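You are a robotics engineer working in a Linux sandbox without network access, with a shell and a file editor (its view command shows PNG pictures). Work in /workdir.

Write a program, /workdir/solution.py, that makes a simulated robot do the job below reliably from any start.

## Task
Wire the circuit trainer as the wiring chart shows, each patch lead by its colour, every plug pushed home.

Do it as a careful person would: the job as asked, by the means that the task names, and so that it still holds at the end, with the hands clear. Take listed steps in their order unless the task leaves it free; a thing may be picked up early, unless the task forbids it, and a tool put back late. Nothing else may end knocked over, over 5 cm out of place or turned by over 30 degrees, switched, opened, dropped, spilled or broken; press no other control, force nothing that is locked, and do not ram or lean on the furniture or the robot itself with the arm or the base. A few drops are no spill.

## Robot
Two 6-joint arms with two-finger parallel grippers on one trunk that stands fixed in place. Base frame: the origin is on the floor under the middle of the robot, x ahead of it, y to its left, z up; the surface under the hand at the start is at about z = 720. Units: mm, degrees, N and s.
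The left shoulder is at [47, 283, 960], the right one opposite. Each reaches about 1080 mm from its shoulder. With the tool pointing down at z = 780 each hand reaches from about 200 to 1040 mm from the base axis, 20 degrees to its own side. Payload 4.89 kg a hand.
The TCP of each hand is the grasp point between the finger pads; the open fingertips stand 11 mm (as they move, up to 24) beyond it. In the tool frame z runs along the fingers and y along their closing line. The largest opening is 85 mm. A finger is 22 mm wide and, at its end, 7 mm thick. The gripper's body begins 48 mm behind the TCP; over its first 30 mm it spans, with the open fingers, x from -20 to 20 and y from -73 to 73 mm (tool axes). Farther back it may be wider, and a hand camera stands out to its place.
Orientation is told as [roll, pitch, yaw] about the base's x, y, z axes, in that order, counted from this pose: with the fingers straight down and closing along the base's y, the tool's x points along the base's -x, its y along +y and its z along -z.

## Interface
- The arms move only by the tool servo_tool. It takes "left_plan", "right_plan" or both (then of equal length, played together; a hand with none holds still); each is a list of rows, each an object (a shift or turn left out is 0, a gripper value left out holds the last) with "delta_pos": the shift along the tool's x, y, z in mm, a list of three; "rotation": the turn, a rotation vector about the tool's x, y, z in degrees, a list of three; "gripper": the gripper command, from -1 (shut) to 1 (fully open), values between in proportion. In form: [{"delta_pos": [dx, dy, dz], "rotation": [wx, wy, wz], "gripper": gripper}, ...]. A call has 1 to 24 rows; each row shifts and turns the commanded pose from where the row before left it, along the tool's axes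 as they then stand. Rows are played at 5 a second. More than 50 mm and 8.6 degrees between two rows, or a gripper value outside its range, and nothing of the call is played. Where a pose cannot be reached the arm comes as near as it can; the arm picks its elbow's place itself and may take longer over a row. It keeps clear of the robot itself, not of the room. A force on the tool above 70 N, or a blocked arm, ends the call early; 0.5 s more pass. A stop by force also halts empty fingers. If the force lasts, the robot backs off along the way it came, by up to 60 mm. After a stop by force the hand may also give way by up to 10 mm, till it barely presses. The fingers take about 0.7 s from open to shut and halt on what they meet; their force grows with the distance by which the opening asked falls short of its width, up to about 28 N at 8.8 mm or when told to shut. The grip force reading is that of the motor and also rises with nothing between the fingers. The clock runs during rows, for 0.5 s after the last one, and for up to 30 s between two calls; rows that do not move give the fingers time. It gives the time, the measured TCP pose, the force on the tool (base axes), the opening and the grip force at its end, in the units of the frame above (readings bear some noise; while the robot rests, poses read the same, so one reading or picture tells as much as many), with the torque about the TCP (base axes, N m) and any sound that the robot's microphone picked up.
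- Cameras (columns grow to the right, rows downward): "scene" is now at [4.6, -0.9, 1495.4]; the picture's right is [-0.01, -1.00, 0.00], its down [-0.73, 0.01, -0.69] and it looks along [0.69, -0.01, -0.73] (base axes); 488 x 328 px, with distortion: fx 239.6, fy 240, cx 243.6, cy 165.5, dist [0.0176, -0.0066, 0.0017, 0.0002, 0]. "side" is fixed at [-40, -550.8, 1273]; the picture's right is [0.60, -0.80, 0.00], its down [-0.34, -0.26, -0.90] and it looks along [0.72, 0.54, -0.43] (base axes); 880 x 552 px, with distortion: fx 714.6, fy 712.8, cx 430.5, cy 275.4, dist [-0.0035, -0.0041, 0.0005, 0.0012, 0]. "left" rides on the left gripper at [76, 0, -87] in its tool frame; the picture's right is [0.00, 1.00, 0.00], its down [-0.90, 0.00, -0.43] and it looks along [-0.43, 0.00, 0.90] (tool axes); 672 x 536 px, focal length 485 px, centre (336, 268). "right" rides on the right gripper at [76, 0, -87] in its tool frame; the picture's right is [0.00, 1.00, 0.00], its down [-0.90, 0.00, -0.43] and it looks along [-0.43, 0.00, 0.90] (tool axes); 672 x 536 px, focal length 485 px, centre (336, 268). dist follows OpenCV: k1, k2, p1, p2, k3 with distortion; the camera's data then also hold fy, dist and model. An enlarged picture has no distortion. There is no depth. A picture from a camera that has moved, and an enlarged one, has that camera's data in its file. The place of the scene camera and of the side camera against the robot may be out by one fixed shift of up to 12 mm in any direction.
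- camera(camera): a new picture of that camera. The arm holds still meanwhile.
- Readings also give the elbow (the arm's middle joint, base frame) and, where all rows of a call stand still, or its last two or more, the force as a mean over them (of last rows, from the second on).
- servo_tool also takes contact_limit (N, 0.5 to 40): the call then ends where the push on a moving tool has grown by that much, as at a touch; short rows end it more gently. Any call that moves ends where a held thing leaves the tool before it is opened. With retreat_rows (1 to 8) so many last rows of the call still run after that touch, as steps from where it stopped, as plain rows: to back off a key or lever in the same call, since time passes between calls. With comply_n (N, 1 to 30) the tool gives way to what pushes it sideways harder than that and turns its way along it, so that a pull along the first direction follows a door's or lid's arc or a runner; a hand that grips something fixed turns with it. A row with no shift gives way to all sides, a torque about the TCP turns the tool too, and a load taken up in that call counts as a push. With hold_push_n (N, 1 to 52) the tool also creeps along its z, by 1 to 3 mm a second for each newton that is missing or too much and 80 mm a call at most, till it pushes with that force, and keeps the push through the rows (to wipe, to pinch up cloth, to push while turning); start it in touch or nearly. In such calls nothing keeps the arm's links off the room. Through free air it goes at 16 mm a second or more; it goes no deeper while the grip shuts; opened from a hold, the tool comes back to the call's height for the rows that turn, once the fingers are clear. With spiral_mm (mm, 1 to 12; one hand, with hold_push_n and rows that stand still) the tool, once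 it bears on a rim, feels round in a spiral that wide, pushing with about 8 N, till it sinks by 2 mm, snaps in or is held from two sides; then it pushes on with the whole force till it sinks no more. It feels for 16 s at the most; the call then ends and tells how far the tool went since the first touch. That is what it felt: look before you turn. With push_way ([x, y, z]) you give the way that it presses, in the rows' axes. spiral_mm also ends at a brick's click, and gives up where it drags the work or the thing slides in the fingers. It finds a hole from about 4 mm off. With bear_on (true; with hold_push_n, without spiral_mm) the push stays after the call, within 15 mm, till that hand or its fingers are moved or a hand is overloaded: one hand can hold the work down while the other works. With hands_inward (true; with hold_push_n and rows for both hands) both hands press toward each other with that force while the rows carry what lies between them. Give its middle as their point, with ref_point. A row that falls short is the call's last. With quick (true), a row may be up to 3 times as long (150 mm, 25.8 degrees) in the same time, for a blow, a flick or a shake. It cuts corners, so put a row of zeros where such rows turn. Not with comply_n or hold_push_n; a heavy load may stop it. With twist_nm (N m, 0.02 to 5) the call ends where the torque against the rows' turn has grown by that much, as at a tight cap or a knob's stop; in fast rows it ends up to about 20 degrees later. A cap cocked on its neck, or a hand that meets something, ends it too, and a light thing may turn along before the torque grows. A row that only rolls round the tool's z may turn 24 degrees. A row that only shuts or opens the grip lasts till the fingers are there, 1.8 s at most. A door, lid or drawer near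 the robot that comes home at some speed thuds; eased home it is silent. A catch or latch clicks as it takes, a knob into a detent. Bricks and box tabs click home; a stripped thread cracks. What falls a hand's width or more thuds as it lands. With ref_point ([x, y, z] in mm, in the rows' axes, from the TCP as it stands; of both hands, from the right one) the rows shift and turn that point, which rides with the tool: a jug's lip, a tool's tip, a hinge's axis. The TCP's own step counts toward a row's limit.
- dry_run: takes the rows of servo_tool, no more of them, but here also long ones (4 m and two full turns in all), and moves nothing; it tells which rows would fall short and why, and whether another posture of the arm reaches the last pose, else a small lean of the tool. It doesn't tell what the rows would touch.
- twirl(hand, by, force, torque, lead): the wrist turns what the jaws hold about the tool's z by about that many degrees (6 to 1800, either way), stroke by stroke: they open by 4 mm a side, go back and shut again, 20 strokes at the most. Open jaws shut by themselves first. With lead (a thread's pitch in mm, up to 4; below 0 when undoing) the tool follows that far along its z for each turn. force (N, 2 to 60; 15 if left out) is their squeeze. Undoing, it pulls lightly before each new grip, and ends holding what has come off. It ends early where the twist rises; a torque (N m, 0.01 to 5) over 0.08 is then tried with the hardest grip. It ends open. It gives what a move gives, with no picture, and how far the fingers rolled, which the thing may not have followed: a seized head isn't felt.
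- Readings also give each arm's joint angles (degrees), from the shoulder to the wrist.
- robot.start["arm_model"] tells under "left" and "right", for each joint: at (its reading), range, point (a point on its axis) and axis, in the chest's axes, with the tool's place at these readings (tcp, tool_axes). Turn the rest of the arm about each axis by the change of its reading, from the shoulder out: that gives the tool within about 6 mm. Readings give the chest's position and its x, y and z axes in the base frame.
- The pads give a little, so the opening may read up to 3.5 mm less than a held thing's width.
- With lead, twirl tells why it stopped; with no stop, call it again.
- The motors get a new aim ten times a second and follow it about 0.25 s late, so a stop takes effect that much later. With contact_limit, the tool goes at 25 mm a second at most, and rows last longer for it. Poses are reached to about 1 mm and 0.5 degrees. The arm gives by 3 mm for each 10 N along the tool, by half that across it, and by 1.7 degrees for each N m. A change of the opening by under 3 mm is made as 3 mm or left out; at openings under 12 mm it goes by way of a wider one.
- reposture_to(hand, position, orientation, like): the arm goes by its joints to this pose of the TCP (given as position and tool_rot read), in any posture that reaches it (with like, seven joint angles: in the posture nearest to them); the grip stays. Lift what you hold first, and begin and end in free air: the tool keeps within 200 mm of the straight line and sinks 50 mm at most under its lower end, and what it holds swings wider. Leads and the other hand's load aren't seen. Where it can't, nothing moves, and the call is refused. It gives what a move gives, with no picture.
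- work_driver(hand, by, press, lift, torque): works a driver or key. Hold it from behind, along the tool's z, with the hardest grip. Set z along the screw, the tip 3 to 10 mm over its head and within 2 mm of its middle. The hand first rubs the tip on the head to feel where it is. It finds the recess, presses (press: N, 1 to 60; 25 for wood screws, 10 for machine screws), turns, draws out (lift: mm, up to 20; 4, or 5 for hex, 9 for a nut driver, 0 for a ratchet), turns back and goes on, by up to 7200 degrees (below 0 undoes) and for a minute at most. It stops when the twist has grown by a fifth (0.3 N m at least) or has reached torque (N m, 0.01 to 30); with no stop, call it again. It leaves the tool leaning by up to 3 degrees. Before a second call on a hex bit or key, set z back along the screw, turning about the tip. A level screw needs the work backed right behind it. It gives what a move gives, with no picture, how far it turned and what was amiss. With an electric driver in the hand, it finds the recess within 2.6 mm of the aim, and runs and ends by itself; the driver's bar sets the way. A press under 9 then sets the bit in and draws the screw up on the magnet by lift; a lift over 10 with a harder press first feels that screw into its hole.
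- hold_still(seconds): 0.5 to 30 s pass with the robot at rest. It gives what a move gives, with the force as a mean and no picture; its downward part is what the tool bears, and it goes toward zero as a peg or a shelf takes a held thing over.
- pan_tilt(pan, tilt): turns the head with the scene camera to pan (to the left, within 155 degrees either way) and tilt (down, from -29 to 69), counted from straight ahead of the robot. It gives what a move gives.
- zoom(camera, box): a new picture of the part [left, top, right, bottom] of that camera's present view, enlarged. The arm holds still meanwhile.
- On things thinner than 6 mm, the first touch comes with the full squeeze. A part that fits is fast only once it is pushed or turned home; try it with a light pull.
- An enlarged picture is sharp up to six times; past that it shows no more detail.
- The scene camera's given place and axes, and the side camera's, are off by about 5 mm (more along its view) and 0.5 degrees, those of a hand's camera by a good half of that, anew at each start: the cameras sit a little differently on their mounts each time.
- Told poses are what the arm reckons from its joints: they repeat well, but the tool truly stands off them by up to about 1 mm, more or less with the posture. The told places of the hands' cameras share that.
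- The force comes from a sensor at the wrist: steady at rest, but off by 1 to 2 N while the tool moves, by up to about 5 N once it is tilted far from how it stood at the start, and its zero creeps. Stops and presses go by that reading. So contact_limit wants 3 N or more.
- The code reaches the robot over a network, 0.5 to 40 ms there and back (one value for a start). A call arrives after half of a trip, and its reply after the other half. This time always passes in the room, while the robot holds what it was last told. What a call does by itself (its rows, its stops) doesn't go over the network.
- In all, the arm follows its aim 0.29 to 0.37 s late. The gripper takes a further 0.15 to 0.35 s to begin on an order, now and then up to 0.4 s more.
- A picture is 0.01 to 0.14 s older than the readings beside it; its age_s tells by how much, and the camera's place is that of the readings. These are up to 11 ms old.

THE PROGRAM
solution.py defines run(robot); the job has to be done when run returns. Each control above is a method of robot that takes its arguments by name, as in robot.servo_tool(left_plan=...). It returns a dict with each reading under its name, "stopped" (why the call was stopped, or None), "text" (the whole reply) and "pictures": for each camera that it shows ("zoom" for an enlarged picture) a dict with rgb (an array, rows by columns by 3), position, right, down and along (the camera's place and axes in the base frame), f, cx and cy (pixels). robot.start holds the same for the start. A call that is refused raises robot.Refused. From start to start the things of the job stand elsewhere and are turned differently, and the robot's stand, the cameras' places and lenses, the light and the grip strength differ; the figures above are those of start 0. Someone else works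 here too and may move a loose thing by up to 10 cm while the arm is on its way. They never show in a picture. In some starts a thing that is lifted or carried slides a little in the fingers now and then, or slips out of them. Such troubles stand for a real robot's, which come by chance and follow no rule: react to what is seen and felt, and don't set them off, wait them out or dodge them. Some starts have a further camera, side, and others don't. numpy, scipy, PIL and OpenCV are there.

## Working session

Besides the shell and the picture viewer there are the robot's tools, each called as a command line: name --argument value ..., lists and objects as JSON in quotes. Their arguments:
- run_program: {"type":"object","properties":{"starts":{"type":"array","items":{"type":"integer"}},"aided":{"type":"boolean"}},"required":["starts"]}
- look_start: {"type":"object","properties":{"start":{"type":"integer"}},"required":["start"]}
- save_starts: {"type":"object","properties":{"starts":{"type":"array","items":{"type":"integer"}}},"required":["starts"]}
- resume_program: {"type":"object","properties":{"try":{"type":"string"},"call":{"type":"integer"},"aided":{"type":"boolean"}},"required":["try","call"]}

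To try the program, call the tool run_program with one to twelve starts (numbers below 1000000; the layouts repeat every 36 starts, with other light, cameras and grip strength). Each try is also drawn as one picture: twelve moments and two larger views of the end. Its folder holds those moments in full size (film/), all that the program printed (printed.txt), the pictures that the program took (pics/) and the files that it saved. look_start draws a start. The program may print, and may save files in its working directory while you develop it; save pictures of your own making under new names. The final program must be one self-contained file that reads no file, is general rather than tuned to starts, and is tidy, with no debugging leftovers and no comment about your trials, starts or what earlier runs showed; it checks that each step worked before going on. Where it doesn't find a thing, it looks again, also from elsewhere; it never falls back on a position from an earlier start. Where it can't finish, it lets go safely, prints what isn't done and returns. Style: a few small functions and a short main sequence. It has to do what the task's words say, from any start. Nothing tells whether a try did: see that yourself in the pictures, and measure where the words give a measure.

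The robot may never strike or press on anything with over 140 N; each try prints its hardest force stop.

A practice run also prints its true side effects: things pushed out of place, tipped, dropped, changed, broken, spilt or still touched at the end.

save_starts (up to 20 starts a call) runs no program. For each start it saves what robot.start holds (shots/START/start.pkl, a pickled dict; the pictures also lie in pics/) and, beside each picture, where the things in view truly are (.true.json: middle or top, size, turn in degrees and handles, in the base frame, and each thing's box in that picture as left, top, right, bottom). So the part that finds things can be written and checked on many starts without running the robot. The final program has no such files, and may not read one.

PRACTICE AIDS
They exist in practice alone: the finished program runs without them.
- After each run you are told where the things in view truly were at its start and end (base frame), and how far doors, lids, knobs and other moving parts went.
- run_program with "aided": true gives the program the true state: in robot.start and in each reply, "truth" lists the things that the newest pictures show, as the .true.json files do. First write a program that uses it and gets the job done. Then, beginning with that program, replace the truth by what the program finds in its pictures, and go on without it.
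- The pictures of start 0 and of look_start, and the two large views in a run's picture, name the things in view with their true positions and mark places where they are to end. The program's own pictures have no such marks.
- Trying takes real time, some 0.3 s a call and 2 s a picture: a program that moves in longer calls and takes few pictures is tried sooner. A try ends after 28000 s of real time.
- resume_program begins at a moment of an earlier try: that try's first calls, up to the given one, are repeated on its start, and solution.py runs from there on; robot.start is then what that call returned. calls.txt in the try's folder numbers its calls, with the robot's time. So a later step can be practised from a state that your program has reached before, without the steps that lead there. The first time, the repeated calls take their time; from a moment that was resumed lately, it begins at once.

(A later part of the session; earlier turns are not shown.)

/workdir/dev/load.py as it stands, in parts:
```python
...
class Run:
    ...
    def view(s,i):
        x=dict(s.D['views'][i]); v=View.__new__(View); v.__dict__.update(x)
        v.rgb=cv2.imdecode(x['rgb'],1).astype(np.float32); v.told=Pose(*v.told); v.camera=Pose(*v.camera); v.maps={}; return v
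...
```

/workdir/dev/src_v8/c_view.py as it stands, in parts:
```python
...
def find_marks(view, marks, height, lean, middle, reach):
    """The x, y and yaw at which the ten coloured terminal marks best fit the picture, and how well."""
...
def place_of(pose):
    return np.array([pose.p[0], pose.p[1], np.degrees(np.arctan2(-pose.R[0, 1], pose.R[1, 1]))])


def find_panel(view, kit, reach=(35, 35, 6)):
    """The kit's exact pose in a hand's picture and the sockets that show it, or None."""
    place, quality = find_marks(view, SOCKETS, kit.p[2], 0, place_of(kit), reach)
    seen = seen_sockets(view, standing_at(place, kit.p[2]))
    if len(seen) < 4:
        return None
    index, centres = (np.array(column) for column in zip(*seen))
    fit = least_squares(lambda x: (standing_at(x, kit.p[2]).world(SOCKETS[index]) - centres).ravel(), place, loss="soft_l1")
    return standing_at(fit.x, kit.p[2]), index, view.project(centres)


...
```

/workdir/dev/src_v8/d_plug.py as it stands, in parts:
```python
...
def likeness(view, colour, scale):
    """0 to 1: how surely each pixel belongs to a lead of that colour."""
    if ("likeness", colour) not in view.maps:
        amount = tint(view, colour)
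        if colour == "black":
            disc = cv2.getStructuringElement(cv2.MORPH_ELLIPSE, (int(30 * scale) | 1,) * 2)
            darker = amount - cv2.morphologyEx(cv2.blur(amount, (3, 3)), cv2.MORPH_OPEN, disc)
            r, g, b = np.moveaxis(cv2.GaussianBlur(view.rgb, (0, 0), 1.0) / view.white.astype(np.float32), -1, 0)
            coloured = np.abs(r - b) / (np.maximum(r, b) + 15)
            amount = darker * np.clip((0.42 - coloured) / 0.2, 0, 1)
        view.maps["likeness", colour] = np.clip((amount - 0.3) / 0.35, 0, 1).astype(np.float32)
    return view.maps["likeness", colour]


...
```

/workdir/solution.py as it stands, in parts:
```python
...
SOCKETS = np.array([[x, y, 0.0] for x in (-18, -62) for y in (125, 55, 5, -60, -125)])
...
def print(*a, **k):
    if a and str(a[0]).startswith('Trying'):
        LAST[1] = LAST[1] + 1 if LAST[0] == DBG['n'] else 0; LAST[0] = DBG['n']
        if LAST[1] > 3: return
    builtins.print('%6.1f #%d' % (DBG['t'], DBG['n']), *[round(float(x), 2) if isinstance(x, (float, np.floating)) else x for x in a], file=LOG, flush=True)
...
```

```bash
cd /workdir && cat src/e_*.py src/f_*.py
```

```text
# ---------------------------------------------------------------- planning

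# The slack of a grasp is the length of cord between the fingers and the plug.
Grasp = namedtuple("Grasp", "cost pose opening slack")

# Angles between the fingers and the pin at which a plug can be stood up, each with its cost.
# Above 0 the pin leans towards the camera.
LEANS = {0: 0.0, 15: 0.0, 30: 0.0, 45: 0.5, 60: 2.0, -15: 1.0, -60: 4.0, -75: 4.0}
AZIMUTHS = np.arange(0.0, 360.0, 15.0)
DICE = np.random.default_rng(0)


def turning(a, b):
    """The angle between two sets of axes."""
    return np.degrees(np.arccos(np.clip((np.sum(a * b, axis=(-2, -1)) - 1) / 2, -1, 1)))


def pinches(point, axis, leans, shifts, bites, rolls=AZIMUTHS):
    """Poses that pinch a rod from above, with a corner of the pads so far along it and so far past it; and their leans."""
    roll, lean, shift, bite = grid(rolls, leans, shifts, bites).T[..., None]
    closing = turn(roll * axis) @ unit(np.cross(axis, [1e-3, 0, 1]))
    beside, sign, sin, cos = np.cross(closing, axis), np.where(lean < 0, -1, 1), np.sin(np.radians(lean)), np.cos(np.radians(lean))
    axes = np.stack([sin * axis + cos * beside, closing, cos * axis - sin * beside], -1)
    corner = point + shift * axis - sign * bite * beside
    from_above = axes[:, 2, 2] < -0.35
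    return Pose(corner + sign * PAD_HALF * axes[..., 0] - PAD_END * axes[..., 2], axes).pick(from_above), lean[from_above, 0]


def hold(poses, line):
    """How many of a line's points are well between the pads."""
    x, _, z = np.moveaxis(poses.local(line), -1, 0)
    return np.clip(np.minimum(PAD_HALF - np.abs(x), PAD_END - z) / 3, 0, 1).sum(1)


def tangle(poses, opening, leads):
    """The cost of the leads that lie between or under the fingers, or in the rest of the hand's way."""
    fingers = np.array([[-PAD_HALF - 1, -opening / 2 - 7, PAD_END - 36], [PAD_HALF + 1, opening / 2 + 7, PAD_END]])
    near = leads[norm(leads - poses.p.mean(0)) < 70]
    pinched = (box_distance(poses.local(near), fingers) < 0).sum(1)
    brushed = (hand_distance(poses, opening, leads[::6]) < 1).sum(1)
    return 1.5 * np.sqrt(pinched) + 0.8 * np.sqrt(brushed)


def rate(hand, room, poses, costs, openings, spared, gap, leads, slack=0.0):
    """The best of these poses, as grasps, that keep clear of the kit and stay that far from the spared points."""
    grasps = []
    for extra, opening in enumerate(openings):
        tips = grid([-PAD_HALF, PAD_HALF], np.outer([-1, 1], [5, opening / 2 + 7]).ravel(), [PAD_END])
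        index = np.flatnonzero(np.isfinite(costs))
        index = index[room.distance(poses.pick(index).world(tips)).min(1) > 0.6]
        for width in (opening, opening - 9):
            index = index[hand_distance(poses.pick(index), width, spared).min(1) > gap]
        index = index[hand.arm.solve(poses.pick(index))[1] > 5]
        index = index[np.argsort(costs[index])[:700]]
        clear = room.clearance(hand.arm, poses.pick(index), hand_points(opening))
        index, clear = index[clear > 0.6], clear[clear > 0.6]
        if len(index):
            total = costs[index] + extra + np.maximum(1.2 - clear, 0) + tangle(poses.pick(index), opening, leads)
            grasps += [Grasp(cost, poses.pick(i), opening, slack) for cost, i in zip(total, index)]
    return grasps


def alike(a, b, angle):
    return norm(a.pose.p - b.pose.p) < 22 and turning(a.pose.R, b.pose.R) < angle


def distinct(grasps, count=20):
    """The cheapest grasps, no two alike."""
    chosen = []
    for grasp in sorted(grasps, key=lambda grasp: grasp.cost):
        if len(chosen) < count and not any(alike(grasp, other, 10) for other in chosen):
            chosen.append(grasp)
    return chosen


def body_pinches(plug, axis, leans, bites=(4.2, 4.9, 5.6, 8, 11), rolls=AZIMUTHS):
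    poses, lean = pinches(plug.centre, axis, leans, np.arange(-26, 5, 2), bites, rolls)
    held = hold(poses, plug.centre + np.outer(np.arange(0.5 - PLUG_HALF, PLUG_HALF), plug.pin))
    return poses, lean, np.where(held > 4, 14 / np.maximum(held, 4), np.inf)


def seating_grasps(hand, room, plug, leads):
    """Grasps in which a plug can be stood in a socket."""
    poses, lean, costs = body_pinches(plug, plug.pin, list(LEANS))
    lowest = ((poses.world([[-PAD_HALF, 0, PAD_END], [PAD_HALF, 0, PAD_END]]) - plug.centre) @ plug.pin).max(1)
    hides_pin = np.maximum(poses.R[:, :, 0] @ plug.boot - 0.3, 0)
    costs = np.where(lowest < 10, costs + [LEANS[a] for a in lean] + 3 * hides_pin, np.inf)
    return distinct(rate(hand, room, poses, costs, (22.0, 17.0), plug.boot_line, 3.8, leads))


def underside(room, plug):
    """The side on which to lay a plug: as it lies but not on its boot, or turned over if its cord holds the pin up."""
    flank, level = np.cross(plug.pin, plug.boot), square_to(-UP, plug.pin)
    upper_flank = flank if flank[2] > 0 else -flank
    if plug.pin[2] > 0.3 and room.kit_distance(plug.tip[None])[0] > 8:
        return upper_flank
    return level if level @ plug.boot < 0 else -upper_flank


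def cord_pinches(room, place, way):
    """Poses that pinch a cord, and their costs. One that lies flat needs both fingertips close to the ground."""
    if room.lies_flat(place):
        rolls = np.add.outer([0, 180], np.arange(-12, 13, 3)).ravel()
        poses = stack([pinches(room.ground(place), axis, (90,), (-11,), (-1.3, -2.5, -3.7), rolls)[0]
                       for axis in (square_to(way, UP), square_to(-way, UP))])
        return poses, 3 + 20 * np.abs(poses.R[:, 2, 1])
    poses = stack([pinches(place, axis, (90, 65, -65, 40, -40), (-11, -4), (2.5, 4, 7, 12))[0] for axis in (way, -way)])
    held = hold(poses, place + np.outer(np.arange(-8, 9, 2), way))
    shallow = 0.15 * np.maximum(poses.local(place[None])[:, 0, 2] - PAD_END + 10, 0)
    return poses, np.where(held > 2, 14 / np.maximum(held, 2) + shallow, np.inf)


def awkwardness(poses, below):
    """The cost of how far the hand would have to lean to lay a plug on that side."""
    return 0.12 * np.maximum(between(poses.R[..., 2], below) - max(50, between(-UP, below) - 60), 0)


def body_grasps(hand, room, plug, leads, *choices):
    grasps = []
    for axis in (plug.pin, -plug.pin):
        poses, _, costs = body_pinches(plug, axis, *choices)
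        costs += awkwardness(poses, underside(room, plug)) + 6 * np.maximum(-poses.R[:, :, 2] @ plug.boot - 0.6, 0)
        grasps += rate(hand, room, poses, costs, (22.0, 17.0), plug.boot_line, 3.8, leads)
    return grasps


def cord_grasps(hand, room, plug, cord, leads):
    grasps, pieces = [], np.r_[[np.r_[plug.boot_line[-1] + 3 * plug.boot, plug.boot]], cord_pieces(cord)]
    gaps, kinks = norm(pieces[:, None, :3] - pieces[:, :3]), norm(np.cross(pieces[:, None, 3:], pieces[:, 3:])) ** 6
    slacks = 10 + dijkstra(gaps * np.clip(gaps / 20, 1, 2) + 60 * kinks, indices=0)
    for slack, piece in sorted(zip(slacks, pieces.tolist())):
        if slack > 220 or slack > 60 and len(grasps) > 400:
            break
        place, way = np.reshape(piece, (2, 3))
        if np.any(norm(cord - place - 3 * way) < 4.5):
            poses, costs = cord_pinches(room, place, way)
            costs += 1 + 0.04 * slack + awkwardness(poses, underside(room, plug))
            others = leads[cKDTree(place + np.outer(np.arange(-8, 9, 2), way)).query(leads)[0] > 7.5]
            grasps += rate(hand, room, poses, costs, (15.0,), plug.surface, 1.5, others, slack)
    return grasps


def moving_grasps(hand, room, plug, cord, leads):
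    """Grasps on a plug's body or on its cord in which it can be laid down elsewhere; in a tight corner, also shallow ones."""
    grasps = body_grasps(hand, room, plug, leads, (0, 30, 45, 60, 75, 90, -30, -60, -75))
    grasps = distinct(grasps + cord_grasps(hand, room, plug, cord, leads), 30)
    if len(grasps) < 8:
        shallow = body_grasps(hand, room, plug, leads, np.arange(-80, 91, 10), (1.8, 3.0, 4.2), np.arange(0, 360, 5))
        grasps += [grasp._replace(cost=grasp.cost + 6) for grasp in distinct(shallow)]
    return grasps


def upright(held, socket, height, azimuths):
    """Tool poses that hold a plug upright with its tip that high over a socket."""
    axes = spin(azimuths) @ TOOL_DOWN @ swing(held.pin, UP)
    return Pose(socket + height * UP - axes @ held.tip, axes)


def hovers(hand, room, held, axes, terminal, leads, wanted):
    """Poses over a terminal from which a held plug can be set in, its cord clear of the wanted terminals; best first."""
    socket = room.socket(terminal)
    poses = upright(held, socket, -PIN_LENGTH, AZIMUTHS)
    stages = stack([poses, poses.shifted(50 * UP), poses.back(35)])
    gap = room.clearance(hand.arm, stages, hand_points(22.0)).reshape(3, -1).min(0)
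    margin = hand.arm.solve(stages)[1].reshape(3, -1).min(0)
    costs = 0.3 * np.maximum(10 - gap, 0) + 0.15 * np.maximum(15 - margin, 0) + 0.004 * turning(poses.R, axes)
    boots = poses.R @ held.boot
    cords = socket + boots[:, None] * np.arange(20.0, 101, 10)[:, None]
    for other in wanted - {terminal}:
        costs += 4 * np.exp(-(norm(cords - room.socket(other)).min(1) / 22) ** 2)
    costs += 1.5 * (room.distance(cords[:, :3] + 10 * UP).min(1) < 2) + 0.6 * (boots @ room.kit.R[:, 0] + 1)
    costs += tangle(poses, 22.0, leads)
    return [(costs[i], poses.pick(i).shifted((PIN_LENGTH + 45) * UP)) for i in np.argsort(costs) if gap[i] > 4]


def easy_to_take(hand, room, spot, pins):
    """For a plug that lies at a spot in each of these directions, the share of nearby directions that let the hand come from its tail."""
    along = square_to(pins, UP)
    axes = np.stack([unit(along + 1.2 * UP), np.cross(along, UP), unit(1.2 * along - UP)], -1)
    poses = Pose(spot + 15 * UP - 25 * axes[..., 2], axes)
    free = np.minimum(room.clearance(hand.arm, poses, hand_points(22.0)), room.clearance(hand.arm, poses.back(50), hand_points(22.0)))
    return ndimage.uniform_filter1d((free > 3) * 1.0, 5, mode="wrap")


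def resting_poses(hand, room, held, below, anchor, reach, leads, chance):
    """Poses that lay a held plug on the open part of the board, with its cord drawn out from its other end; best first."""
    spots = room.kit.world(grid(np.arange(-165, 0, 20), np.arange(-330, 331, 30), [BOARD_Z + PLUG_RADIUS]))
    spare = reach - norm(spots - anchor)
    costs = 0.1 * np.maximum(75 - room.kit_distance(spots, BOARD_BOXES[2:]), 0) + np.maximum(0.03 * spare, -0.1 * spare)
    costs += 0.1 * np.maximum(45 - cKDTree(leads).query(spots)[0], 0) + 0.01 * norm(spots - hand.aim.p)
    costs += 0.03 * np.maximum(-120 - room.kit.local(spots)[:, 0], 0) + chance * DICE.random(len(costs))
    options = []
    for index, tilt in product(np.argsort(costs)[:6], (58, 40)):
        axes = spin(AZIMUTHS) @ TOOL_DOWN @ swing(UP, below, tilt).T
        lowest = (hand.probes @ axes[0, 2]).min()
        places = spots[index] - axes @ held.centre
        places[:, 2] = room.kit.p[2] + BOARD_Z + 1.5 - lowest
        poses = Pose(places, axes)
        gap = np.minimum(room.clearance(hand.arm, poses, hand.probes), room.clearance(hand.arm, poses.back(35), hand.probes))
        drop = (held.surface @ axes[0, 2]).min() - lowest
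        total = costs[index] + 0.2 * drop + 0.15 * between(axes[0] @ below, -UP) + 0.01 * turning(axes, hand.aim.R)
        total -= 8 * easy_to_take(hand, room, spots[index], axes @ held.pin) + 1.5 * axes @ held.boot @ unit(anchor - spots[index])
        total += chance * DICE.random(len(total))
        options += [(total[i], poses.pick(i)) for i in np.flatnonzero(gap > 1)]
    return [pose for _, pose in sorted(options, key=lambda option: option[0])]


# ---------------------------------------------------------------- handling one plug

# Where a pin is tried round a socket's middle: in the plane of the pads, in which its place is less sure, and across.
PECKS = sorted(((0.8 + 1.3 * (along + across / 2), 0.95 * across) for across in range(-2, 3) for along in range(-5, 6)),
               key=lambda peck: np.hypot((peck[0] - 0.6) / 2.4, peck[1]))[:29]


def look_again(hand, room, colour, plug, stiffness, slides=(0,)):
    """A plug's pose in one enlarged picture, with no score if its colour is wrong; it may have slid along itself by so much."""
    view, best = hand.close_up(plug.centre + 7 * plug.pin, 80), None
    for slide in slides:
        centre, pin, share = fit_body([view], room, colour, plug.centre + slide * plug.pin, plug.pin, (5, 4, 3, 2, 1.5, 1), stiffness)
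        if best is None or share > best.score + 0.15:
            best = Plug(centre, pin, square_to(plug.boot, pin), share)
        if best.score > 0.45:
            break
    body = (best.surface + best.centre) / 2
    foreign = max(np.mean(view.sample(tint(view, other), body) > 0.5) for other in set(COLOURS) - {colour, "black"})
    return best if foreign < 0.6 else best._replace(score=0.0)


def find_in_hand(hand, room, colour, held):
    """Where a held plug now sits. It may slide along itself, but it stays flat between the pads."""
    closing = np.array([0.0, 1.0, 0.0])
    held = held._replace(centre=held.centre * (1 - closing), pin=square_to(held.pin, closing))
    ways = np.kron(np.eye(2), hand.pose.R @ np.c_[np.cross(closing, held.pin), closing, held.pin])
    stiffness = ways @ np.diag([0.8, 0.3, 0.02, 1.0, 0.8, 0.1]) @ ways.T
    seen = look_again(hand, room, colour, held.out_of(hand.pose), stiffness, (0, 6, -6, 13))
    return seen.within(hand.pose) if seen.score > 0.35 else held


def twist(hand, room, plug):
    """Turns a held plug about its axis to either side and back, as far as the hand has room."""
    for sense in (1, -1):
        turns = turn(np.outer(np.arange(0, 65, 8), sense * plug.pin))
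        path = Pose(plug.centre + turns @ (hand.aim.p - plug.centre), turns @ hand.aim.R)
        free = np.flatnonzero(np.cumprod(room.clearance(hand.arm, path, hand_points(13.0)) > 2))
        if len(free) > 1:
            hand.follow(path.pick(np.r_[free[1:], free[::-1]]))


def pull_out(hand, room, plug):
    """Draws a standing plug out of its hole, too gently to lift the kit; tells whether it sat so tight that it had to be twisted."""
    unloaded, start, pull, tight = hand.force, hand.pose, 0.0, False
    for _ in range(14):
        if pull > 7:
            tight = True
            twist(hand, room, plug)
        hand.move(hand.aim.shifted(np.clip(((hand.force - unloaded) @ plug.pin - 16) / 3.3, -5, 0) * plug.pin))
        pull = (hand.force - unloaded) @ plug.pin
        if (start.p - hand.pose.p) @ plug.pin > PIN_LENGTH:
            break
    if pull > 5 or not hand.holds:
        hand.grip(22.0)
        raise Trouble("the plug still sits tight")
    return tight


def close_in(hand, pose, on_ground):
    """Brings the open fingers to a grasp; for a cord on the ground they go on till they touch, and stay in touch as they shut."""
    ready, end = pose.back(10), pose.shifted(-10 * on_ground * UP)
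    if hand.follow(stack([stretch(hand.aim, ready, 10), stretch(ready, pose, 2), stretch(pose, end, 1.5)]), contact_limit=6):
        if (pose.p - hand.pose.p) @ pose.R[:, 2] > 3.5:
            raise Trouble("the fingers met something on their way to the plug")
        hand.move(hand.pose.shifted((-0.3 - hand.opening / 2 * abs(pose.R[2, 1]) if on_ground else 0.5) * UP))


def take(hand, room, colour, plug, grasp):
    """Grips and lifts a plug; gives its pose in the tool's frame, with no score if it may have turned in the fingers."""
    hand.grip(grasp.opening)
    hand.go(hand.way(room, [grasp.pose.back(50)], room.kit.p[2] + CARRY_HEIGHT))
    pose = grasp.pose
    if not grasp.slack:
        seen = look_again(hand, room, colour, plug, 0.5)
        if seen.score < 0.15:
            raise Trouble("the plug is not where it was seen")
        if seen.score > 0.4:
            change = swing(plug.pin, seen.pin)
            pose, plug = Pose(seen.centre + change @ (pose.p - plug.centre), change @ pose.R), seen
            pose = pose.shifted(UP * np.clip(0.8 - room.clearance(hand.arm, stack([pose]), hand.probes)[0], 0, 2))
    close_in(hand, pose, grasp.slack > 0 and room.lies_flat(pose.point([0, 0, PAD_END])))
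    hand.grip(0.0)
    if not (0.6 < hand.width < 8 if grasp.slack else 11.5 < hand.width < 14.2):
        hand.grip(grasp.opening)
        raise Trouble("the fingers did not close on the plug")
    held, top = plug.within(hand.pose), hand.aim.p[2] + 35
    hand.load = held.surface
    if plug.pin[2] < -0.9 and not grasp.slack and pull_out(hand, room, plug):
        held = held._replace(score=0.0)
    hand.carefully(hand.aim.shifted((top - hand.aim.p[2]) * UP), 7)
    return held


def let_go(hand, opening):
    hand.grip(opening)
    hand.carefully(hand.aim.back(35), 10)


def unhook(hand, room, anchor):
    """Frees a cord that has caught on the trainer's devices, by drawing it up from behind them."""
    middle = room.panel.local(np.array([anchor, hand.aim.p]))[:, 1].mean()
    places = room.panel.world([[x, middle, z] for x in (105, 70, 35) for z in (170, 130)])
    reaching = swing(hand.aim.R[:, 2], unit([1, 0, -1.2])) @ hand.aim.R
    hand.tow(hand.way(room, [Pose(place, axes) for place in places for axes in (reaching, hand.aim.R, TOOL_DOWN)]), 6)
    spread = norm((hand.aim.p - anchor)[:2])
    hand.rise(room, anchor[2] + np.sqrt(max((CORD_LENGTH - 30) ** 2 - spread ** 2, 0)), 4)


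def carry(hand, room, poses, above, anchor, slack=0.0):
    """Carries what is held to the first of these poses that the hand has a clear way to, without dragging the trainer."""
    try:
        hand.tow(hand.way(room, poses, above), 4.5)
    except Trouble as trouble:
        if not hand.holds:
            raise
        if slack < 60 and not isinstance(trouble, NoWay):
            unhook(hand, room, anchor)
        hand.tow(hand.way(room, poses), 5)


def lay_down(hand, room, poses, slack, anchor):
    """Lays what the hand holds down at one of these poses."""
    carry(hand, room, [pose.shifted(25 * UP) for pose in poses[:30]], room.kit.p[2] + max(90, 40 + slack), anchor, slack)
    hand.move(hand.aim.shifted(-25 * UP), step=3, contact_limit=5)
    let_go(hand, 28.0)
    hand.withdraw(room)


def set_in(hand, room, held, terminal):
    """Lowers a held plug's pin into a socket; where it lands beside the hole, it is tried again close by."""
    touch = Pose(room.socket(terminal) - hand.aim.R @ held.tip, hand.aim.R)
    ways, height = np.array([np.cross(touch.R[:, 1], UP), touch.R[:, 1]]), 6.0
    hand.go(stretch(hand.aim, touch.shifted(height * UP), 8), contact_limit=GUARD)
    for peck in PECKS:
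        over = touch.shifted(peck @ ways + height * UP)
        hand.go(stack([over]))
        hand.follow(stack([over, stretch(over, over.shifted(-22 * UP), 1.0)]), contact_limit=5)
        if hand.pose.p[2] < touch.p[2] - 2:
            hand.move(hand.aim.shifted(-14 * UP), step=1.2, contact_limit=16)
        depth = touch.p[2] - hand.pose.p[2]
        if depth > 5.5:
            return
        height = 4 + max(-depth, 0)
        hand.move(hand.aim.shifted((height + depth) * UP))
    hand.move(hand.aim.shifted(30 * UP), step=10)
    raise Trouble("the pin did not find socket " + terminal)


def fingertips_over(hand, room, poses, costs, height):
    """Shuts the fingers above all cords and brings them that high over the cheapest pose in reach; gives that pose."""
    hand.rise(room, room.kit.p[2] + CARRY_HEIGHT)
    hand.grip(0.0)
    goals = [poses.pick(index).shifted(height * UP) for index in np.argsort(costs) if np.isfinite(costs[index])]
    path = hand.way(room, goals, poses.p[0, 2] + height)
    hand.go(path, contact_limit=GUARD)
    return path.pick(-1).shifted(-height * UP)


def press_home(hand, room, terminal, leads):
    """Presses a plug down with the shut fingertips, ever harder, until it is home; gives how far it still stands out.

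    The hand gives way to any push from the side, which would jam the pin.
    """
    top = room.socket(terminal) + (2 * PLUG_HALF + PAD_END - 0.3) * UP
    poses = Pose(np.tile(top, (len(AZIMUTHS), 1)), spin(AZIMUTHS) @ TOOL_DOWN)
    home = fingertips_over(hand, room, poses, 0.02 * turning(poses.R, hand.aim.R) + tangle(poses, 0.0, leads), 24)
    unloaded, near = hand.force, home.shifted(9 * UP)
    hand.follow(stack([stretch(hand.aim, near, 3), stretch(near, home.shifted(-6 * UP), 1.0)]), rest=1)
    for _ in range(12):
        push, aside, proud = (hand.force - unloaded)[2], (hand.force - unloaded) * (1 - UP), hand.pose.p[2] - top[2]
        at_bottom = proud < 1.8 and push > 18 + 14 * max(proud, 0)
        if at_bottom or push > 45 and norm(aside) < 3 or proud < -3:
            break
        hand.move(hand.aim.shifted(0.2 * aside - np.clip((50 - push) / 3.3, 0, 3) * UP), step=2.5, rest=1)
    if hand.move(home.shifted(45 * UP), step=15):
        hand.move(home.shifted(45 * UP), step=15)
    return proud


def sweep_aside(hand, room, terminal, cord, leads, chance):
    """Pushes a cord that lies over a socket aside with the shut fingertips."""
    socket, axes = room.socket(terminal), spin(AZIMUTHS) @ TOOL_DOWN
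    ways, offset = axes[:, :, 0], cord.mean(0) - socket
    starts = Pose(socket + (PAD_END + 1.3) * UP - 20 * ways, axes)
    gaps = [room.clearance(hand.arm, starts.shifted(length * ways), hand_points(13.0)) for length in (0, 15, 30, 45)]
    costs = tangle(starts, 0.0, leads) - 0.5 * ways @ offset + chance * DICE.random(len(ways))
    start = fingertips_over(hand, room, starts, np.where(np.min(gaps, 0) > 0.5, costs, np.inf), 55)
    hand.move(start, step=4, contact_limit=4)
    hand.move(hand.aim.shifted(45 * start.R[:, 0]), step=4, contact_limit=3.5)
    hand.move(hand.aim.shifted(3 * UP - 5 * start.R[:, 0]))
    hand.withdraw(room)
```

```bash
cd /workdir && cat src/g_*.py
```

```text
# ---------------------------------------------------------------- the job

# A plan without a terminal only moves its plug into the open. The anchor is the lead's other end.
Plan = namedtuple("Plan", "cost hand plug grasp terminal anchor")

# Where to look for plugs, in the kit's frame.
REGIONS = [(60, 290), (60, -290), (-120, 260), (-120, -260), (-80, 0), (130, 110), (130, -110),
           (200, 340), (200, -340), (20, 480), (20, -480), (-280, 0)]


def merged(leads, but=None):
    return np.concatenate([np.zeros((1, 3))] + [points for colour, points in leads.items() if colour != but])


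class Job:
    """The state of the work: what is wired, where loose plugs were last seen and what has been tried."""

    def __init__(self, robot):
        self.robot, self.hands = robot, [Hand(robot, side) for side in SIDE]
        self.hand, self.room, self.wiring, self.on_panel, self.home = self.hands[0], None, {}, {}, set()
        self.last_seen, self.failed, self.just_felt = {}, [], set()
        self.moves, self.lost, self.sweeps, self.presses = Counter(), Counter(), Counter(), Counter()

    def get_ready(self):
        for hand in self.hands:
            hand.move(hand.rest)
        self.room = find_room(self.robot)
        for hand in self.hands:
            self.switch_to(hand)
            calibrate(hand, self.room)
        self.wiring = read_chart(self.hand, self.room)
        self.review()

    def switch_to(self, hand):
        if hand is not self.hand:
            self.hand.park(self.room)
        self.hand, self.room.kit = hand, hand.kit or self.room.kit

    def at_terminal(self, step, name, *arguments):
        """Does a step at a terminal with the hand at work or, if its arm would stretch too far or finds no way, with the other."""
        over = stack([Pose(self.room.socket(name) + height * UP, TOOL_DOWN) for height in (PAD_END, CARRY_HEIGHT)])
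        spare, best = sorted(self.hands, key=lambda hand: (min(*hand.arm.solve(over)[1], 8), hand is self.hand))
        self.switch_to(best)
        try:
            return step(best, self.room, name, *arguments)
        except NoWay:
            self.switch_to(spare)
            return step(spare, self.room, name, *arguments)

    def ends(self, colour=None):
        return {name for lead, ends in self.wiring.items() for name in ends if colour in (None, lead)}

    def wanted(self, colour=None):
        """The terminals that still lack their plug."""
        return self.ends(colour) - self.room.plugged

    def follow_trainer(self, views):
        """Finds where the trainer now stands, since a tug on a cord can slide it."""
        room = self.room
        for reach in ((14, 14, 3), (112, 112, 42)):
            found = [find_panel(view, room.panel, reach) for view in views]
            places = [place_of(sighting[0]) for sighting in found if sighting]
            if len(places) > 1:
                panel = standing_at(np.median(places, 0), room.kit.p[2])
                if norm(panel.world(SOCKETS) - room.panel.world(SOCKETS)).max() > 0.5:
                    room.slid = Pose(room.kit.local(panel.p[None])[0], room.kit.R.T @ panel.R)
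                return
        if not any(seen_sockets(view, room.panel) for view in views):
            raise Trouble("the trainer is not where it was")

    def check_panel(self, hand, viewpoints):
        """Looks at how the cords lie over the panel and which plugs stand in it; a doubtful one is to be felt for."""
        self.switch_to(hand)
        room = self.room
        views = hand.survey(room, room.panel.point([-5, 0, 0]), 370, 4, viewpoints)
        if len(views) < 3:
            raise Trouble("the panel could not be looked at")
        self.follow_trainer(views)
        room.prints = room.prints or printed_places(views, room)
        self.on_panel = lead_points(views, room, room.panel.point([-50, 0, 0]), 190, 150, step=3.0)
        for colour, name in ((colour, name) for colour in COLOURS for name in self.wiring[colour]):
            filled, plug = standing_plug(views, room, colour, name)
            offset = plug.centre - room.socket(name) - PLUG_HALF * UP
            stands = filled > 0.85 and plug.score > 0.62 and norm(offset[:2]) < 2.5 and offset[2] < PIN_LENGTH - 1.5
            if stands and self.presses[name] < 2:
                room.plugged.add(name)
            if (filled < 0.5 or stands and offset[2] > 4.5) and name not in self.just_felt:
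                self.home.discard(name)

    def review(self):
        """Checks the panel, from elsewhere if need be; unless that works, the job cannot go on."""
        for viewpoints, hand in product((VIEWPOINTS, FURTHER_VIEWPOINTS), [self.hand] + self.hands):
            if not self.attempt(self.check_panel, hand, viewpoints):
                return
        raise Trouble("the panel can no longer be seen")

    def covering(self, colour, name):
        """The points of other leads that lie over a terminal. On a disc of its own colour a cord only shows at the rim."""
        socket, ink = self.room.socket(name), TERMINAL_INKS[TERMINALS.index(name)]
        return np.concatenate([points[(norm((points - socket)[:, :2]) < 7 + 7 * (lead == ink)) & (points[:, 2] < socket[2] + 45)]
                               for lead, points in self.on_panel.items() if lead != colour])

    def failures(self, plug):
        return [plan for plan in self.failed if norm(plan.plug.centre - plug.centre) < 12]

    def doubt(self, plan):
        """The cost of a plan's likeness to those that failed, of a plug that hardly showed and of a risky grasp."""
        again = [1 + alike(plan.grasp, old.grasp, 181) + 5 * alike(plan.grasp, old.grasp, 25) for old in self.failures(plan.plug)]
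        return sum(again) + 15 * max(0.55 - plan.plug.score, 0) + 1.5 * max(plan.grasp.cost - 7, 0)

    def loose_plugs(self, views, colour, spot):
        """A lead's loose plugs in these views; a faint one no longer counts where taking it has failed."""
        plugs = [plug for plug in find_plugs(views, self.room, colour, spot, 170)
                 if plug.score > min(0.3 + 0.12 * len(self.failures(plug)), 0.5)][:len(self.wanted(colour))]
        if plugs and plugs[0].score > 0.5:
            self.last_seen[colour] = np.mean([plug.centre for plug in plugs], 0)
        return plugs

    def hovers(self, hand, colour, held, axes, terminal):
        return hovers(hand, self.room, held, axes, terminal, merged(self.on_panel, colour), self.wanted())

    def workable(self, plan, colour):
        """Whether the hand has a clear way to the plan's grasp, and on to its terminal."""
        hand, grasp, room, above = plan.hand, plan.grasp, self.room, self.room.kit.p[2] + CARRY_HEIGHT
        probes, held, ready = hand_points(grasp.opening), plan.plug.within(grasp.pose), grasp.pose.back(50)
        closing_in = stretch(ready, grasp.pose, 6)
        path = room.clearance(hand.arm, closing_in, probes).min() > 0.6 and hand.route(room, ready, above=above, probes=probes)
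        if not path:
            return False
        if plan.terminal and not any(hand.route(room, pose, grasp.pose.shifted(35 * UP), above, np.r_[probes, held.surface])
                                     for _, pose in self.hovers(hand, colour, held, grasp.pose.R, plan.terminal)[:3]):
            return False
        self.switch_to(hand)
        return hand.reaches(stack([path, grasp.pose]))

    def seating_plans(self, colour, plug, anchor, leads):
        for hand in self.hands:
            across = 0.01 * max(-SIDE[hand.side] * plug.centre[1], 0) + (hand is not self.hand)
            for grasp, terminal in product(seating_grasps(hand, self.room, plug, leads), self.wanted(colour)):
                far = 0.03 * max(norm(self.room.socket(terminal) - anchor) - 200, 0) * (len(self.wanted(colour)) > 1)
                for cost, _ in self.hovers(hand, colour, plug.within(grasp.pose), grasp.pose.R, terminal)[:1]:
                    yield Plan(grasp.cost + cost + far + across + 6 * self.presses[terminal], hand, plug, grasp, terminal, anchor)

    def best_plan(self, views, colour, plugs):
        """The cheapest way to go on with a lead: setting a plug in, or moving it into the open. None if there is none."""
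        room, plans = self.room, []
        seated = [room.socket(name) for name in self.ends(colour) & room.plugged]
        for plug in plugs:
            others = [other for other in plugs if other is not plug]
            anchor = (seated + [other.centre for other in others] + [plug.centre])[0]
            points = lead_points(views, room, plug.centre, 120, 110, plugs)
            leads = np.concatenate([merged(points)] + [other.surface for other in others])
            plans += self.seating_plans(colour, plug, anchor, leads)
            plans += [Plan(grasp.cost + 8 + 2.5 * self.moves[colour], self.hand, plug, grasp, None, anchor)
                      for grasp in moving_grasps(self.hand, room, plug, points[colour], leads)]
        plans.sort(key=lambda plan: plan.cost + self.doubt(plan))
        return next((plan for plan in plans if self.workable(plan, colour)), None)

    def search(self, colour):
        """Looks for a lead's loose plugs, first where they were last seen, until there is a plan for one."""
        room, spots = self.room, [self.room.kit.point([x, y, BOARD_Z]) for x, y in REGIONS]
        if colour in self.last_seen:
            spots = sorted(spots + [self.last_seen[colour]], key=lambda spot: norm(spot - self.last_seen[colour]))
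        count, viewpoints = (6, DICE.permutation(VIEWPOINTS + FURTHER_VIEWPOINTS)) if self.lost[colour] else (4, VIEWPOINTS)
        for spot in spots:
            self.switch_to(self.hands[int(room.kit.local(spot[None])[0, 1] < 0)])
            views = self.hand.survey(room, spot, 310, count, viewpoints)
            if len(views) < 3:
                continue
            for other in set(COLOURS) - set(self.last_seen) - {colour}:
                self.loose_plugs(views, other, spot)
            plugs = self.loose_plugs(views, colour, spot)
            plan = self.best_plan(views, colour, plugs)
            if plugs and not (plan and plan.plug.score > 0.6 and norm(plan.plug.centre - spot) < 130):
                for plug in [plan.plug] if plan else plugs:
                    views += self.hand.survey(room, plug.centre, 240, 3, FURTHER_VIEWPOINTS)
                middle = np.mean([plug.centre for plug in plugs], 0)
                plan = self.best_plan(views, colour, self.loose_plugs(views, colour, middle))
            if plan:
                return plan, views
        self.lost[colour] += 1
        raise Lost("no loose %s plug could be found and reached" % colour)

    def seat(self, colour, plan, held):
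        """Carries a held plug over its socket, sets it in and lets go."""
        hand, room, above = self.hand, self.room, self.room.kit.p[2] + CARRY_HEIGHT
        poses = [pose for _, pose in self.hovers(hand, colour, held, hand.aim.R, plan.terminal)]
        carry(hand, room, poses, above, plan.anchor)
        set_in(hand, room, find_in_hand(hand, room, colour, held), plan.terminal)
        room.plugged.add(plan.terminal)
        self.moves[colour] = self.presses[plan.terminal] = 0
        let_go(hand, 22.0)

    def move_aside(self, colour, plan, held, views):
        """Lays a held plug in the open, where it is easy to take again."""
        room, slack = self.room, plan.grasp.slack
        below = (underside(room, plan.plug) if slack < 45 else -UP) @ plan.grasp.pose.R
        leads = lead_points(views, room, room.kit.point([-90, 250 * SIDE[views[0].side], BOARD_Z]), 130, 35, step=3.5)
        leads = np.r_[merged(leads, colour), merged(self.on_panel, colour)]
        poses = resting_poses(self.hand, room, held, below, plan.anchor, 210 - slack / 2, leads, 2 * self.moves[colour])
        self.moves[colour] += 1
        lay_down(self.hand, room, poses, slack, plan.anchor)

    def carry_out(self, colour, plan, views):
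        """Takes a plug and seats it; if that is not the plan, or fails, lays it in the open."""
        self.failed.append(plan)
        self.just_felt.clear()
        held = take(self.hand, self.room, colour, plan.plug, plan.grasp)
        other_end = self.home & self.ends(colour)
        self.home -= other_end  # it has to be pressed again if the carrying goes wrong
        try:
            if plan.terminal and held.score:
                self.seat(colour, plan, held)
        finally:
            if self.hand.holds:
                self.move_aside(colour, plan, held, views)
            here = self.hand.pose.point(held.centre)
            drawn = unit(plan.anchor - here) * min(norm(plan.anchor - here), 240)
            self.last_seen[colour] = here + drawn * (plan.terminal in self.room.plugged)
        self.home |= other_end
        self.failed.pop()

    def unpressed(self, colour):
        return self.ends(colour) & self.room.plugged - self.home

    def advance(self, colour):
        """One step with a lead: its sockets are cleared of cords, or a plug is set in and pressed home."""
        for name in self.wanted(colour):
            cord = self.covering(colour, name)
            if len(cord) > 2 and self.sweeps[name] < 3:
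                self.sweeps[name] += 1
                return self.at_terminal(sweep_aside, name, cord, merged(self.on_panel, colour), 2 * (self.sweeps[name] - 1))
        for _ in range(3):
            if not self.unpressed(colour):
                self.carry_out(colour, *self.search(colour))
        for name in self.unpressed(colour):
            self.press(colour, name)

    def press(self, colour, name):
        """Presses a plug home. One that is gone, or has twice refused, counts as loose again."""
        proud = self.at_terminal(press_home, name, merged(self.on_panel, colour))
        self.presses[name] = self.presses[name] + 1 if proud >= 2.2 else 0
        if abs(proud) < 2.2:
            self.just_felt.add(name)
            return self.home.add(name)
        if proud < 0 or self.presses[name] >= 2:
            self.room.plugged.remove(name)
            self.last_seen[colour], self.sweeps[name] = self.room.socket(name), 0
        raise Trouble("the plug did not go home in socket " + name)

    def get_clear(self):
        """Lowers and lets go of whatever is held, and lifts the hand away."""
        hand, top = self.hand, self.room.kit.p[2] + CARRY_HEIGHT
        if hand.holds:
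            way = stretch(hand.aim, hand.aim.shifted(-250 * UP), 5)
            free = np.cumprod(self.room.clearance(hand.arm, way, hand.probes) > 4) > 0
            if free.any():
                hand.follow(way.pick(free), contact_limit=4)
        hand.grip(22.0 if hand.holds else hand.opening)
        if hand.aim.p[2] < top:
            hand.move(hand.aim.back(35), step=10, contact_limit=GUARD)
        hand.withdraw(self.room)
        hand.get_free(self.room)

    def attempt(self, step, *arguments):
        """Tries a step; gives what went wrong, or None."""
        try:
            step(*arguments)
        except (Trouble, self.robot.Refused) as trouble:
            print("Trying again:", trouble)
            self.get_clear()
            return trouble
        return None

    def wire(self):
        """Works on lead after lead, and comes back to those that are not done."""
        for colour in 2 * self.inner_first():
            for _ in range(7):
                if self.ends(colour) <= self.home:
                    break
                trouble = self.attempt(self.advance, colour)
                self.review()
                if isinstance(trouble, Lost):
                    break

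    def firm_up(self):
        """Presses every plug once more, since a tug on its cord may have lifted it."""
        for colour in COLOURS:
            for name in self.ends(colour) & self.home:
                self.home.remove(name)
                self.attempt(self.press, colour, name)
        self.review()

    def inner_first(self):
        """The leads from the middle of the panel outwards, so that no cord is strung across an empty socket."""
        return sorted(COLOURS, key=lambda colour: sum(abs(SOCKETS[TERMINALS.index(name), 1]) for name in self.wiring[colour]))

    def finish(self):
        """Takes the hand away and tells what is not done."""
        if self.room:
            self.attempt(self.hand.park, self.room)
        if not self.wiring:
            print("Not done: no lead is wired.")
        elif self.ends() - self.home:
            print("Not done: no plug is home in", ", ".join(sorted(self.ends() - self.home)))
        else:
            print("All leads are wired.")


def run(robot):
    job = Job(robot)
    try:
        job.get_ready()
        for _ in range(3):
            if job.ends() - job.home:
                job.wire()
                job.firm_up()
    except (Trouble, robot.Refused) as trouble:
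        print("Giving up:", trouble)
    job.finish()
```

View /workdir/runs/046_start122/film.png

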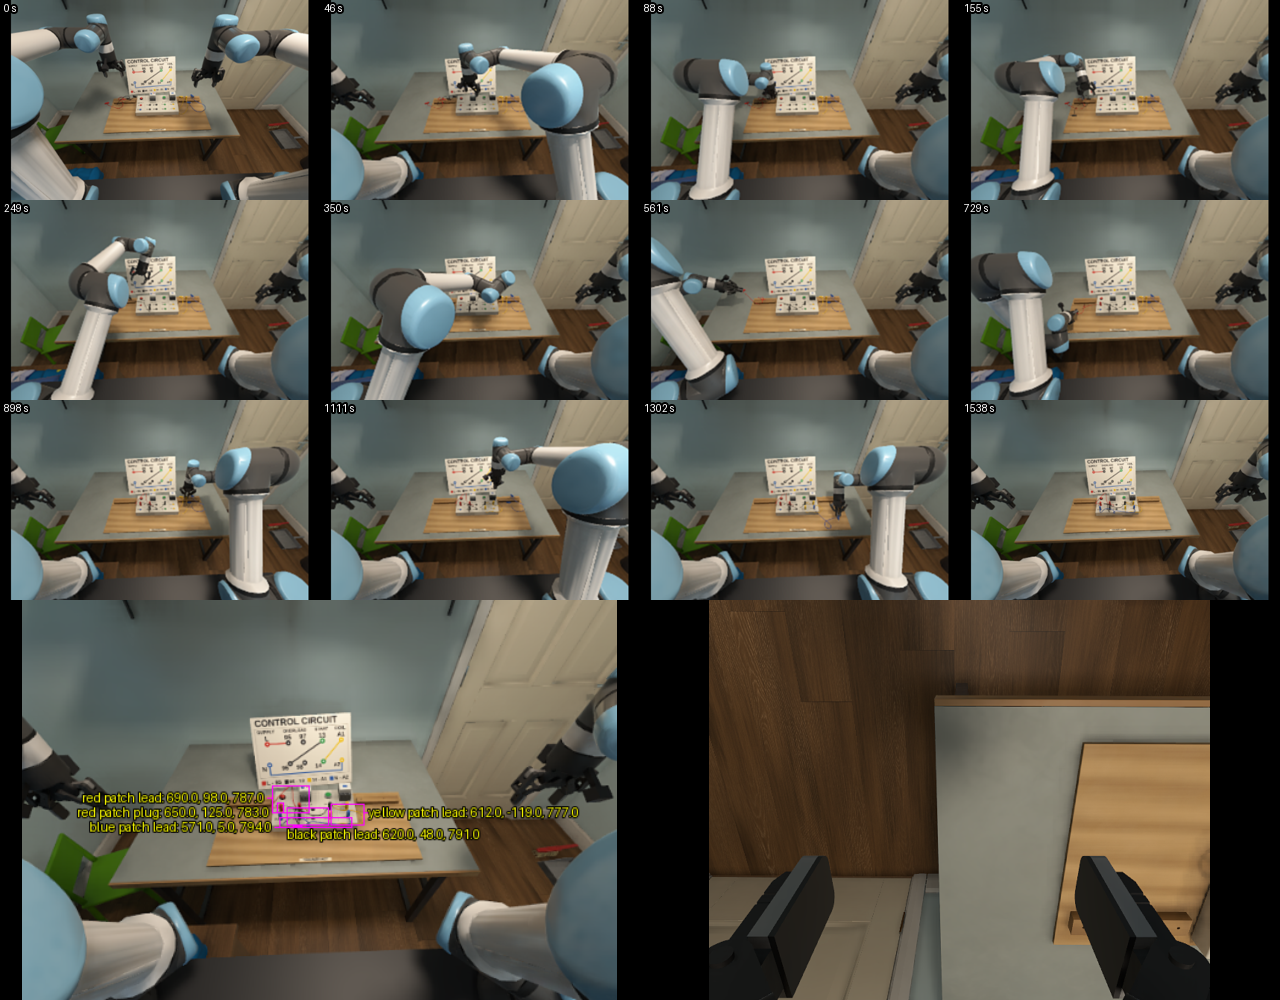

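```bash
cd /workdir && ls runs/046_start122/pics | tail -6; cat dev/mk.sh; cat src/*.py > solution.py; python -m py_compile solution.py && python - <<'E'
import ast,re,collections
src=open('/workdir/solution.py').read()
t=ast.parse(src)
defs=[]
for n in ast.walk(t):
    if isinstance(n,(ast.FunctionDef,ast.ClassDef)): defs.append(n.name)
    if isinstance(n,(ast.Import,ast.ImportFrom)): defs+= [a.asname or a.name for a in n.names]
for n in t.body:
    if isinstance(n,ast.Assign):
        for x in ast.walk(n.targets[0]):
            if isinstance(x,ast.Name): defs.append(x.id)
used=collections.Counter()
for n in ast.walk(t):
    if isinstance(n,ast.Name) and isinstance(n.ctx,ast.Load): used[n.id]+=1
    if isinstance(n,ast.Attribute) and isinstance(n.ctx,ast.Load): used[n.attr]+=1
print('unused',[d for d in defs if not used[d]])
# attributes stored but never loaded
print('attrs',{n.attr for n in ast.walk(t) if isinstance(n,ast.Attribute) and isinstance(n.ctx,ast.Store) and not used[n.attr]})
for f in ast.walk(t):
    if isinstance(f,ast.FunctionDef):
        loads={n.id for n in ast.walk(f) if isinstance(n,ast.Name) and isinstance(n.ctx,ast.Load)}
        stores={n.id for n in ast.walk(f) if isinstance(n,ast.Name) and isinstance(n.ctx,ast.Store)}|{a.arg for a in f.args.args}
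        u=stores-loads-{'_','self'}
        if u: print(f.name,u)
print(max(len(l) for l in src.splitlines()), len(src.splitlines()))
print(re.findall(r'.*(?:open\(|truth|dbg|debug|imwrite|save).*',src))
E
```

```text
966_right.json
966_right.png
969_right.json
969_right.png
972_right.json
972_right.png
#!/bin/bash
cd /workdir; cat src/*.py dev/dbg.py $1 > solution.py; python -m py_compile solution.py && python -m pyflakes solution.py 2>/dev/null | head
unused ['run', '__init__', '__init__', '__init__', '__init__', '__init__']
attrs set()
find_panel {'quality'}
likeness {'g'}
138 1677
[]
```

View /workdir/runs/046_start122/pics/966_right.png

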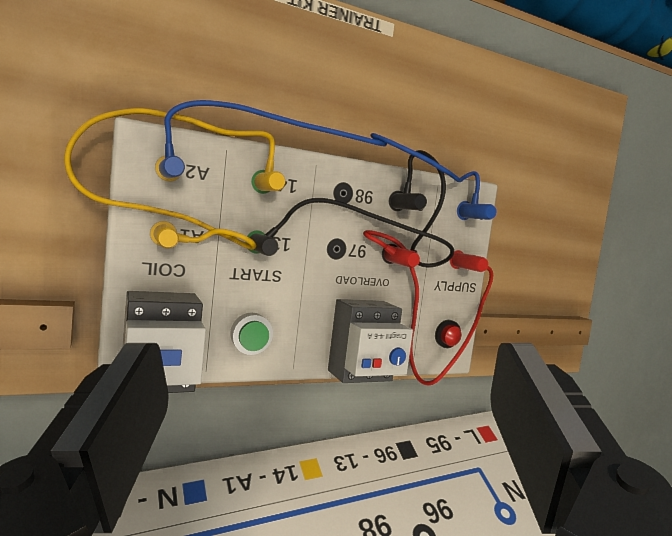

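```bash
cd /workdir && python - <<'E'
import re
p='src/c_view.py'; s=open(p).read()
s=s.replace("    place, quality = find_marks(view, SOCKETS, kit.p[2], 0, place_of(kit), reach)","    place, _ = find_marks(view, SOCKETS, kit.p[2], 0, place_of(kit), reach)"); open(p,'w').write(s)
p='src/d_plug.py'; s=open(p).read()
s=s.replace("            r, g, b = np.moveaxis(cv2.GaussianBlur(view.rgb, (0, 0), 1.0)","            r, _, b = np.moveaxis(cv2.GaussianBlur(view.rgb, (0, 0), 1.0)"); open(p,'w').write(s)
E
diff -r src dev/src_v8; cat src/*.py > solution.py; python -m py_compile solution.py; cp solution.py dev/final_v8.py; grep -n "Trying\|force" runs/046_start116/dbg.txt | head -20; grep -n "Trying\|force" runs/046_start125/dbg.txt | head; df -h /workdir | tail -1
```

```text
diff -r src/c_view.py dev/src_v8/c_view.py
93c93
<     place, _ = find_marks(view, SOCKETS, kit.p[2], 0, place_of(kit), reach)
---
>     place, quality = find_marks(view, SOCKETS, kit.p[2], 0, place_of(kit), reach)
diff -r src/d_plug.py dev/src_v8/d_plug.py
51c51
<             r, _, b = np.moveaxis(cv2.GaussianBlur(view.rgb, (0, 0), 1.0) / view.white.astype(np.float32), -1, 0)
---
>             r, g, b = np.moveaxis(cv2.GaussianBlur(view.rgb, (0, 0), 1.0) / view.white.astype(np.float32), -1, 0)
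12:  88.7 #76       force [-1.4  0.2  0.2] z -51.8 w 1.9
20: 152.9 #117       force [-0.4 -1.  -1.7] z -76.2 w 12.8
24: 195.4 #135       force [-0.4 -1.2 -2.6] z 58.2 w 0.0
25: 204.6 #138       force [-2.3 -1.  12.8] z 0.4 w 0.0
26: 205.8 #139       force [-4.1  0.6 20.1] z 0.2 w 0.0
27: 207.1 #140       force [-3.7  0.8 26.3] z 0.2 w 0.0
37: 250.1 #175       force [ 0.5 -0.7 -0.7] z -78.4 w 12.8
49: 320.4 #219       force [-0.1  0.4  0.8] z -63.0 w 12.8
52: 368.4 #242       force [-0.3  0.3 -0.9] z 57.2 w 0.0
53: 377.6 #246 Trying again: the plug did not go home in socket 13
62: 426.7 #283       force [ 1.4 -1.3 -2.4] z -35.3 w 13.1
66: 468.7 #304       force [ 1.3  1.6 -0.8] z 56.9 w 0.0
67: 477.3 #307       force [-2.3 -0.5 11.2] z -0.3 w 0.0
68: 478.5 #308       force [-1.7 -0.9 17.2] z -0.4 w 0.0
69: 479.8 #309       force [-3.4 -1.6 23.4] z -0.5 w 0.0
78: 524.8 #345       force [-2.2  1.1  1.3] z -85.4 w 12.8
81: 566.7 #360       force [ 0.2  0.5 -0.3] z 56.5 w 0.0
82: 575.7 #363       force [-5.   1.9 22. ] z 4.1 w 0.0
84: 577.0 #364       force [-2.8  0.5 19.8] z 0.3 w 0.0
85: 578.2 #365       force [-4.   0.3 25.5] z 0.2 w 0.0
12:  95.3 #80       force [-0.4 -0.9  1.3] z -83.5 w 12.9
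21: 176.1 #127       force [-1.3 -0.3 -0.7] z -73.2 w 12.9
23: 218.5 #147       force [-2.  -2.1 14.4] z -18.0 w 12.9
25: 227.5 #151       force [-0.6 -0.6 -0.9] z 58.0 w 0.0
26: 237.2 #154       force [-0.3  0.1 17.4] z 4.2 w 0.0
28: 238.5 #155       force [-0.2  0.5 17.1] z 1.0 w 0.0
29: 239.8 #156       force [-0.6  0.2 20.8] z -0.5 w 0.0
39: 286.1 #192       force [ 0.  -0.6  1.5] z -80.5 w 12.9
48: 351.2 #231       force [ 0.2 -3.1 -1. ] z -79.2 w 12.9
50: 387.7 #244       force [-1.6 -1.6 14.8] z -15.3 w 12.9
/dev/vda        252G  9.6G   72G  12% /
```

```bash
cd /workdir && sed -n 46,56p runs/046_start116/dbg.txt | cut -c1-220; grep -n -B6 -A3 "Trying" runs/046_start125/dbg.txt | cut -c1-220; grep -n "^24[2-6]\b" runs/046_start116/calls.txt | cut -c1-300
```

```text
 306.5 #213 e51 PLAN l black -46,241,-26 -> 13 lean 0 cost 1.8/0.7 tilt 6
 315.6 #216     drift [-1.5 -0.1 -0. ]
 315.6 #217     look e52 v48 [0.7 0.2 0.5] ang 1 s0.82 
 320.4 #219       force [-0.1  0.4  0.8] z -63.0 w 12.8
 350.1 #234     look e53 v49 [-0.2 -0.1 -0.4] ang 2 s0.50 
 361.7 #238   set in 13 pecks 1 at -0.2 0.2 depth 14.1 boot -5,9,0
 368.4 #242       force [-0.3  0.3 -0.9] z 57.2 w 0.0
 377.6 #246 Trying again: the plug did not go home in socket 13
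 394.5 #261       stand 96 fill 1.00 s0.73 [ 0.4 -0.3 -2.5]
 394.5 #261 e56 PANEL v50 home 96   cov 95:9 
 400.6 #263     drift [-2.1 -1.5  2.7]
177-1058.5 #668       stand 14 fill 0.93 s0.87 [-0.2  0.4  0.2]
178-1058.5 #668       stand A2 fill 1.00 s0.85 [-0.   0.5  3.9]
179-1058.5 #668 e158 PANEL v120 home 13 14 95 96 A1 A2 L    
180-1070.2 #680 e167 blue v124+4 @83,-269 84,-269,-35 pin -0,10,-1 s0.86 
181-1070.2 #681 e169 PLAN r blue 84,-269,-35 -> None slack 73 cost 15.7/7.7 tilt 0
182-1082.2 #687       force [-0.5 -0.2  2.6] z -78.3 w 2.7
183:1105.6 #695 Trying again: the right hand did not arrive (stopped in row 1 (right hand): the force on the tool changed by as much as was asked; the commanded pose now lies on the row's line, as far along as the tool g
184-1126.8 #712       stand L fill 1.00 s0.88 [-0.3 -0.2 -2.2]
185-1126.8 #712       stand 95 fill 1.00 s0.93 [ 0.1 -0.1 -1.6]
186-1126.8 #712       stand 13 fill 1.00 s0.91 [ 0.2  0.4 -1.3]
242:242 368.4 s servo_tool
243:243 368.4 s dry_run
244:244 371.1 s servo_tool
245:245 376.1 s servo_tool
246:246 377.6 s servo_tool
```

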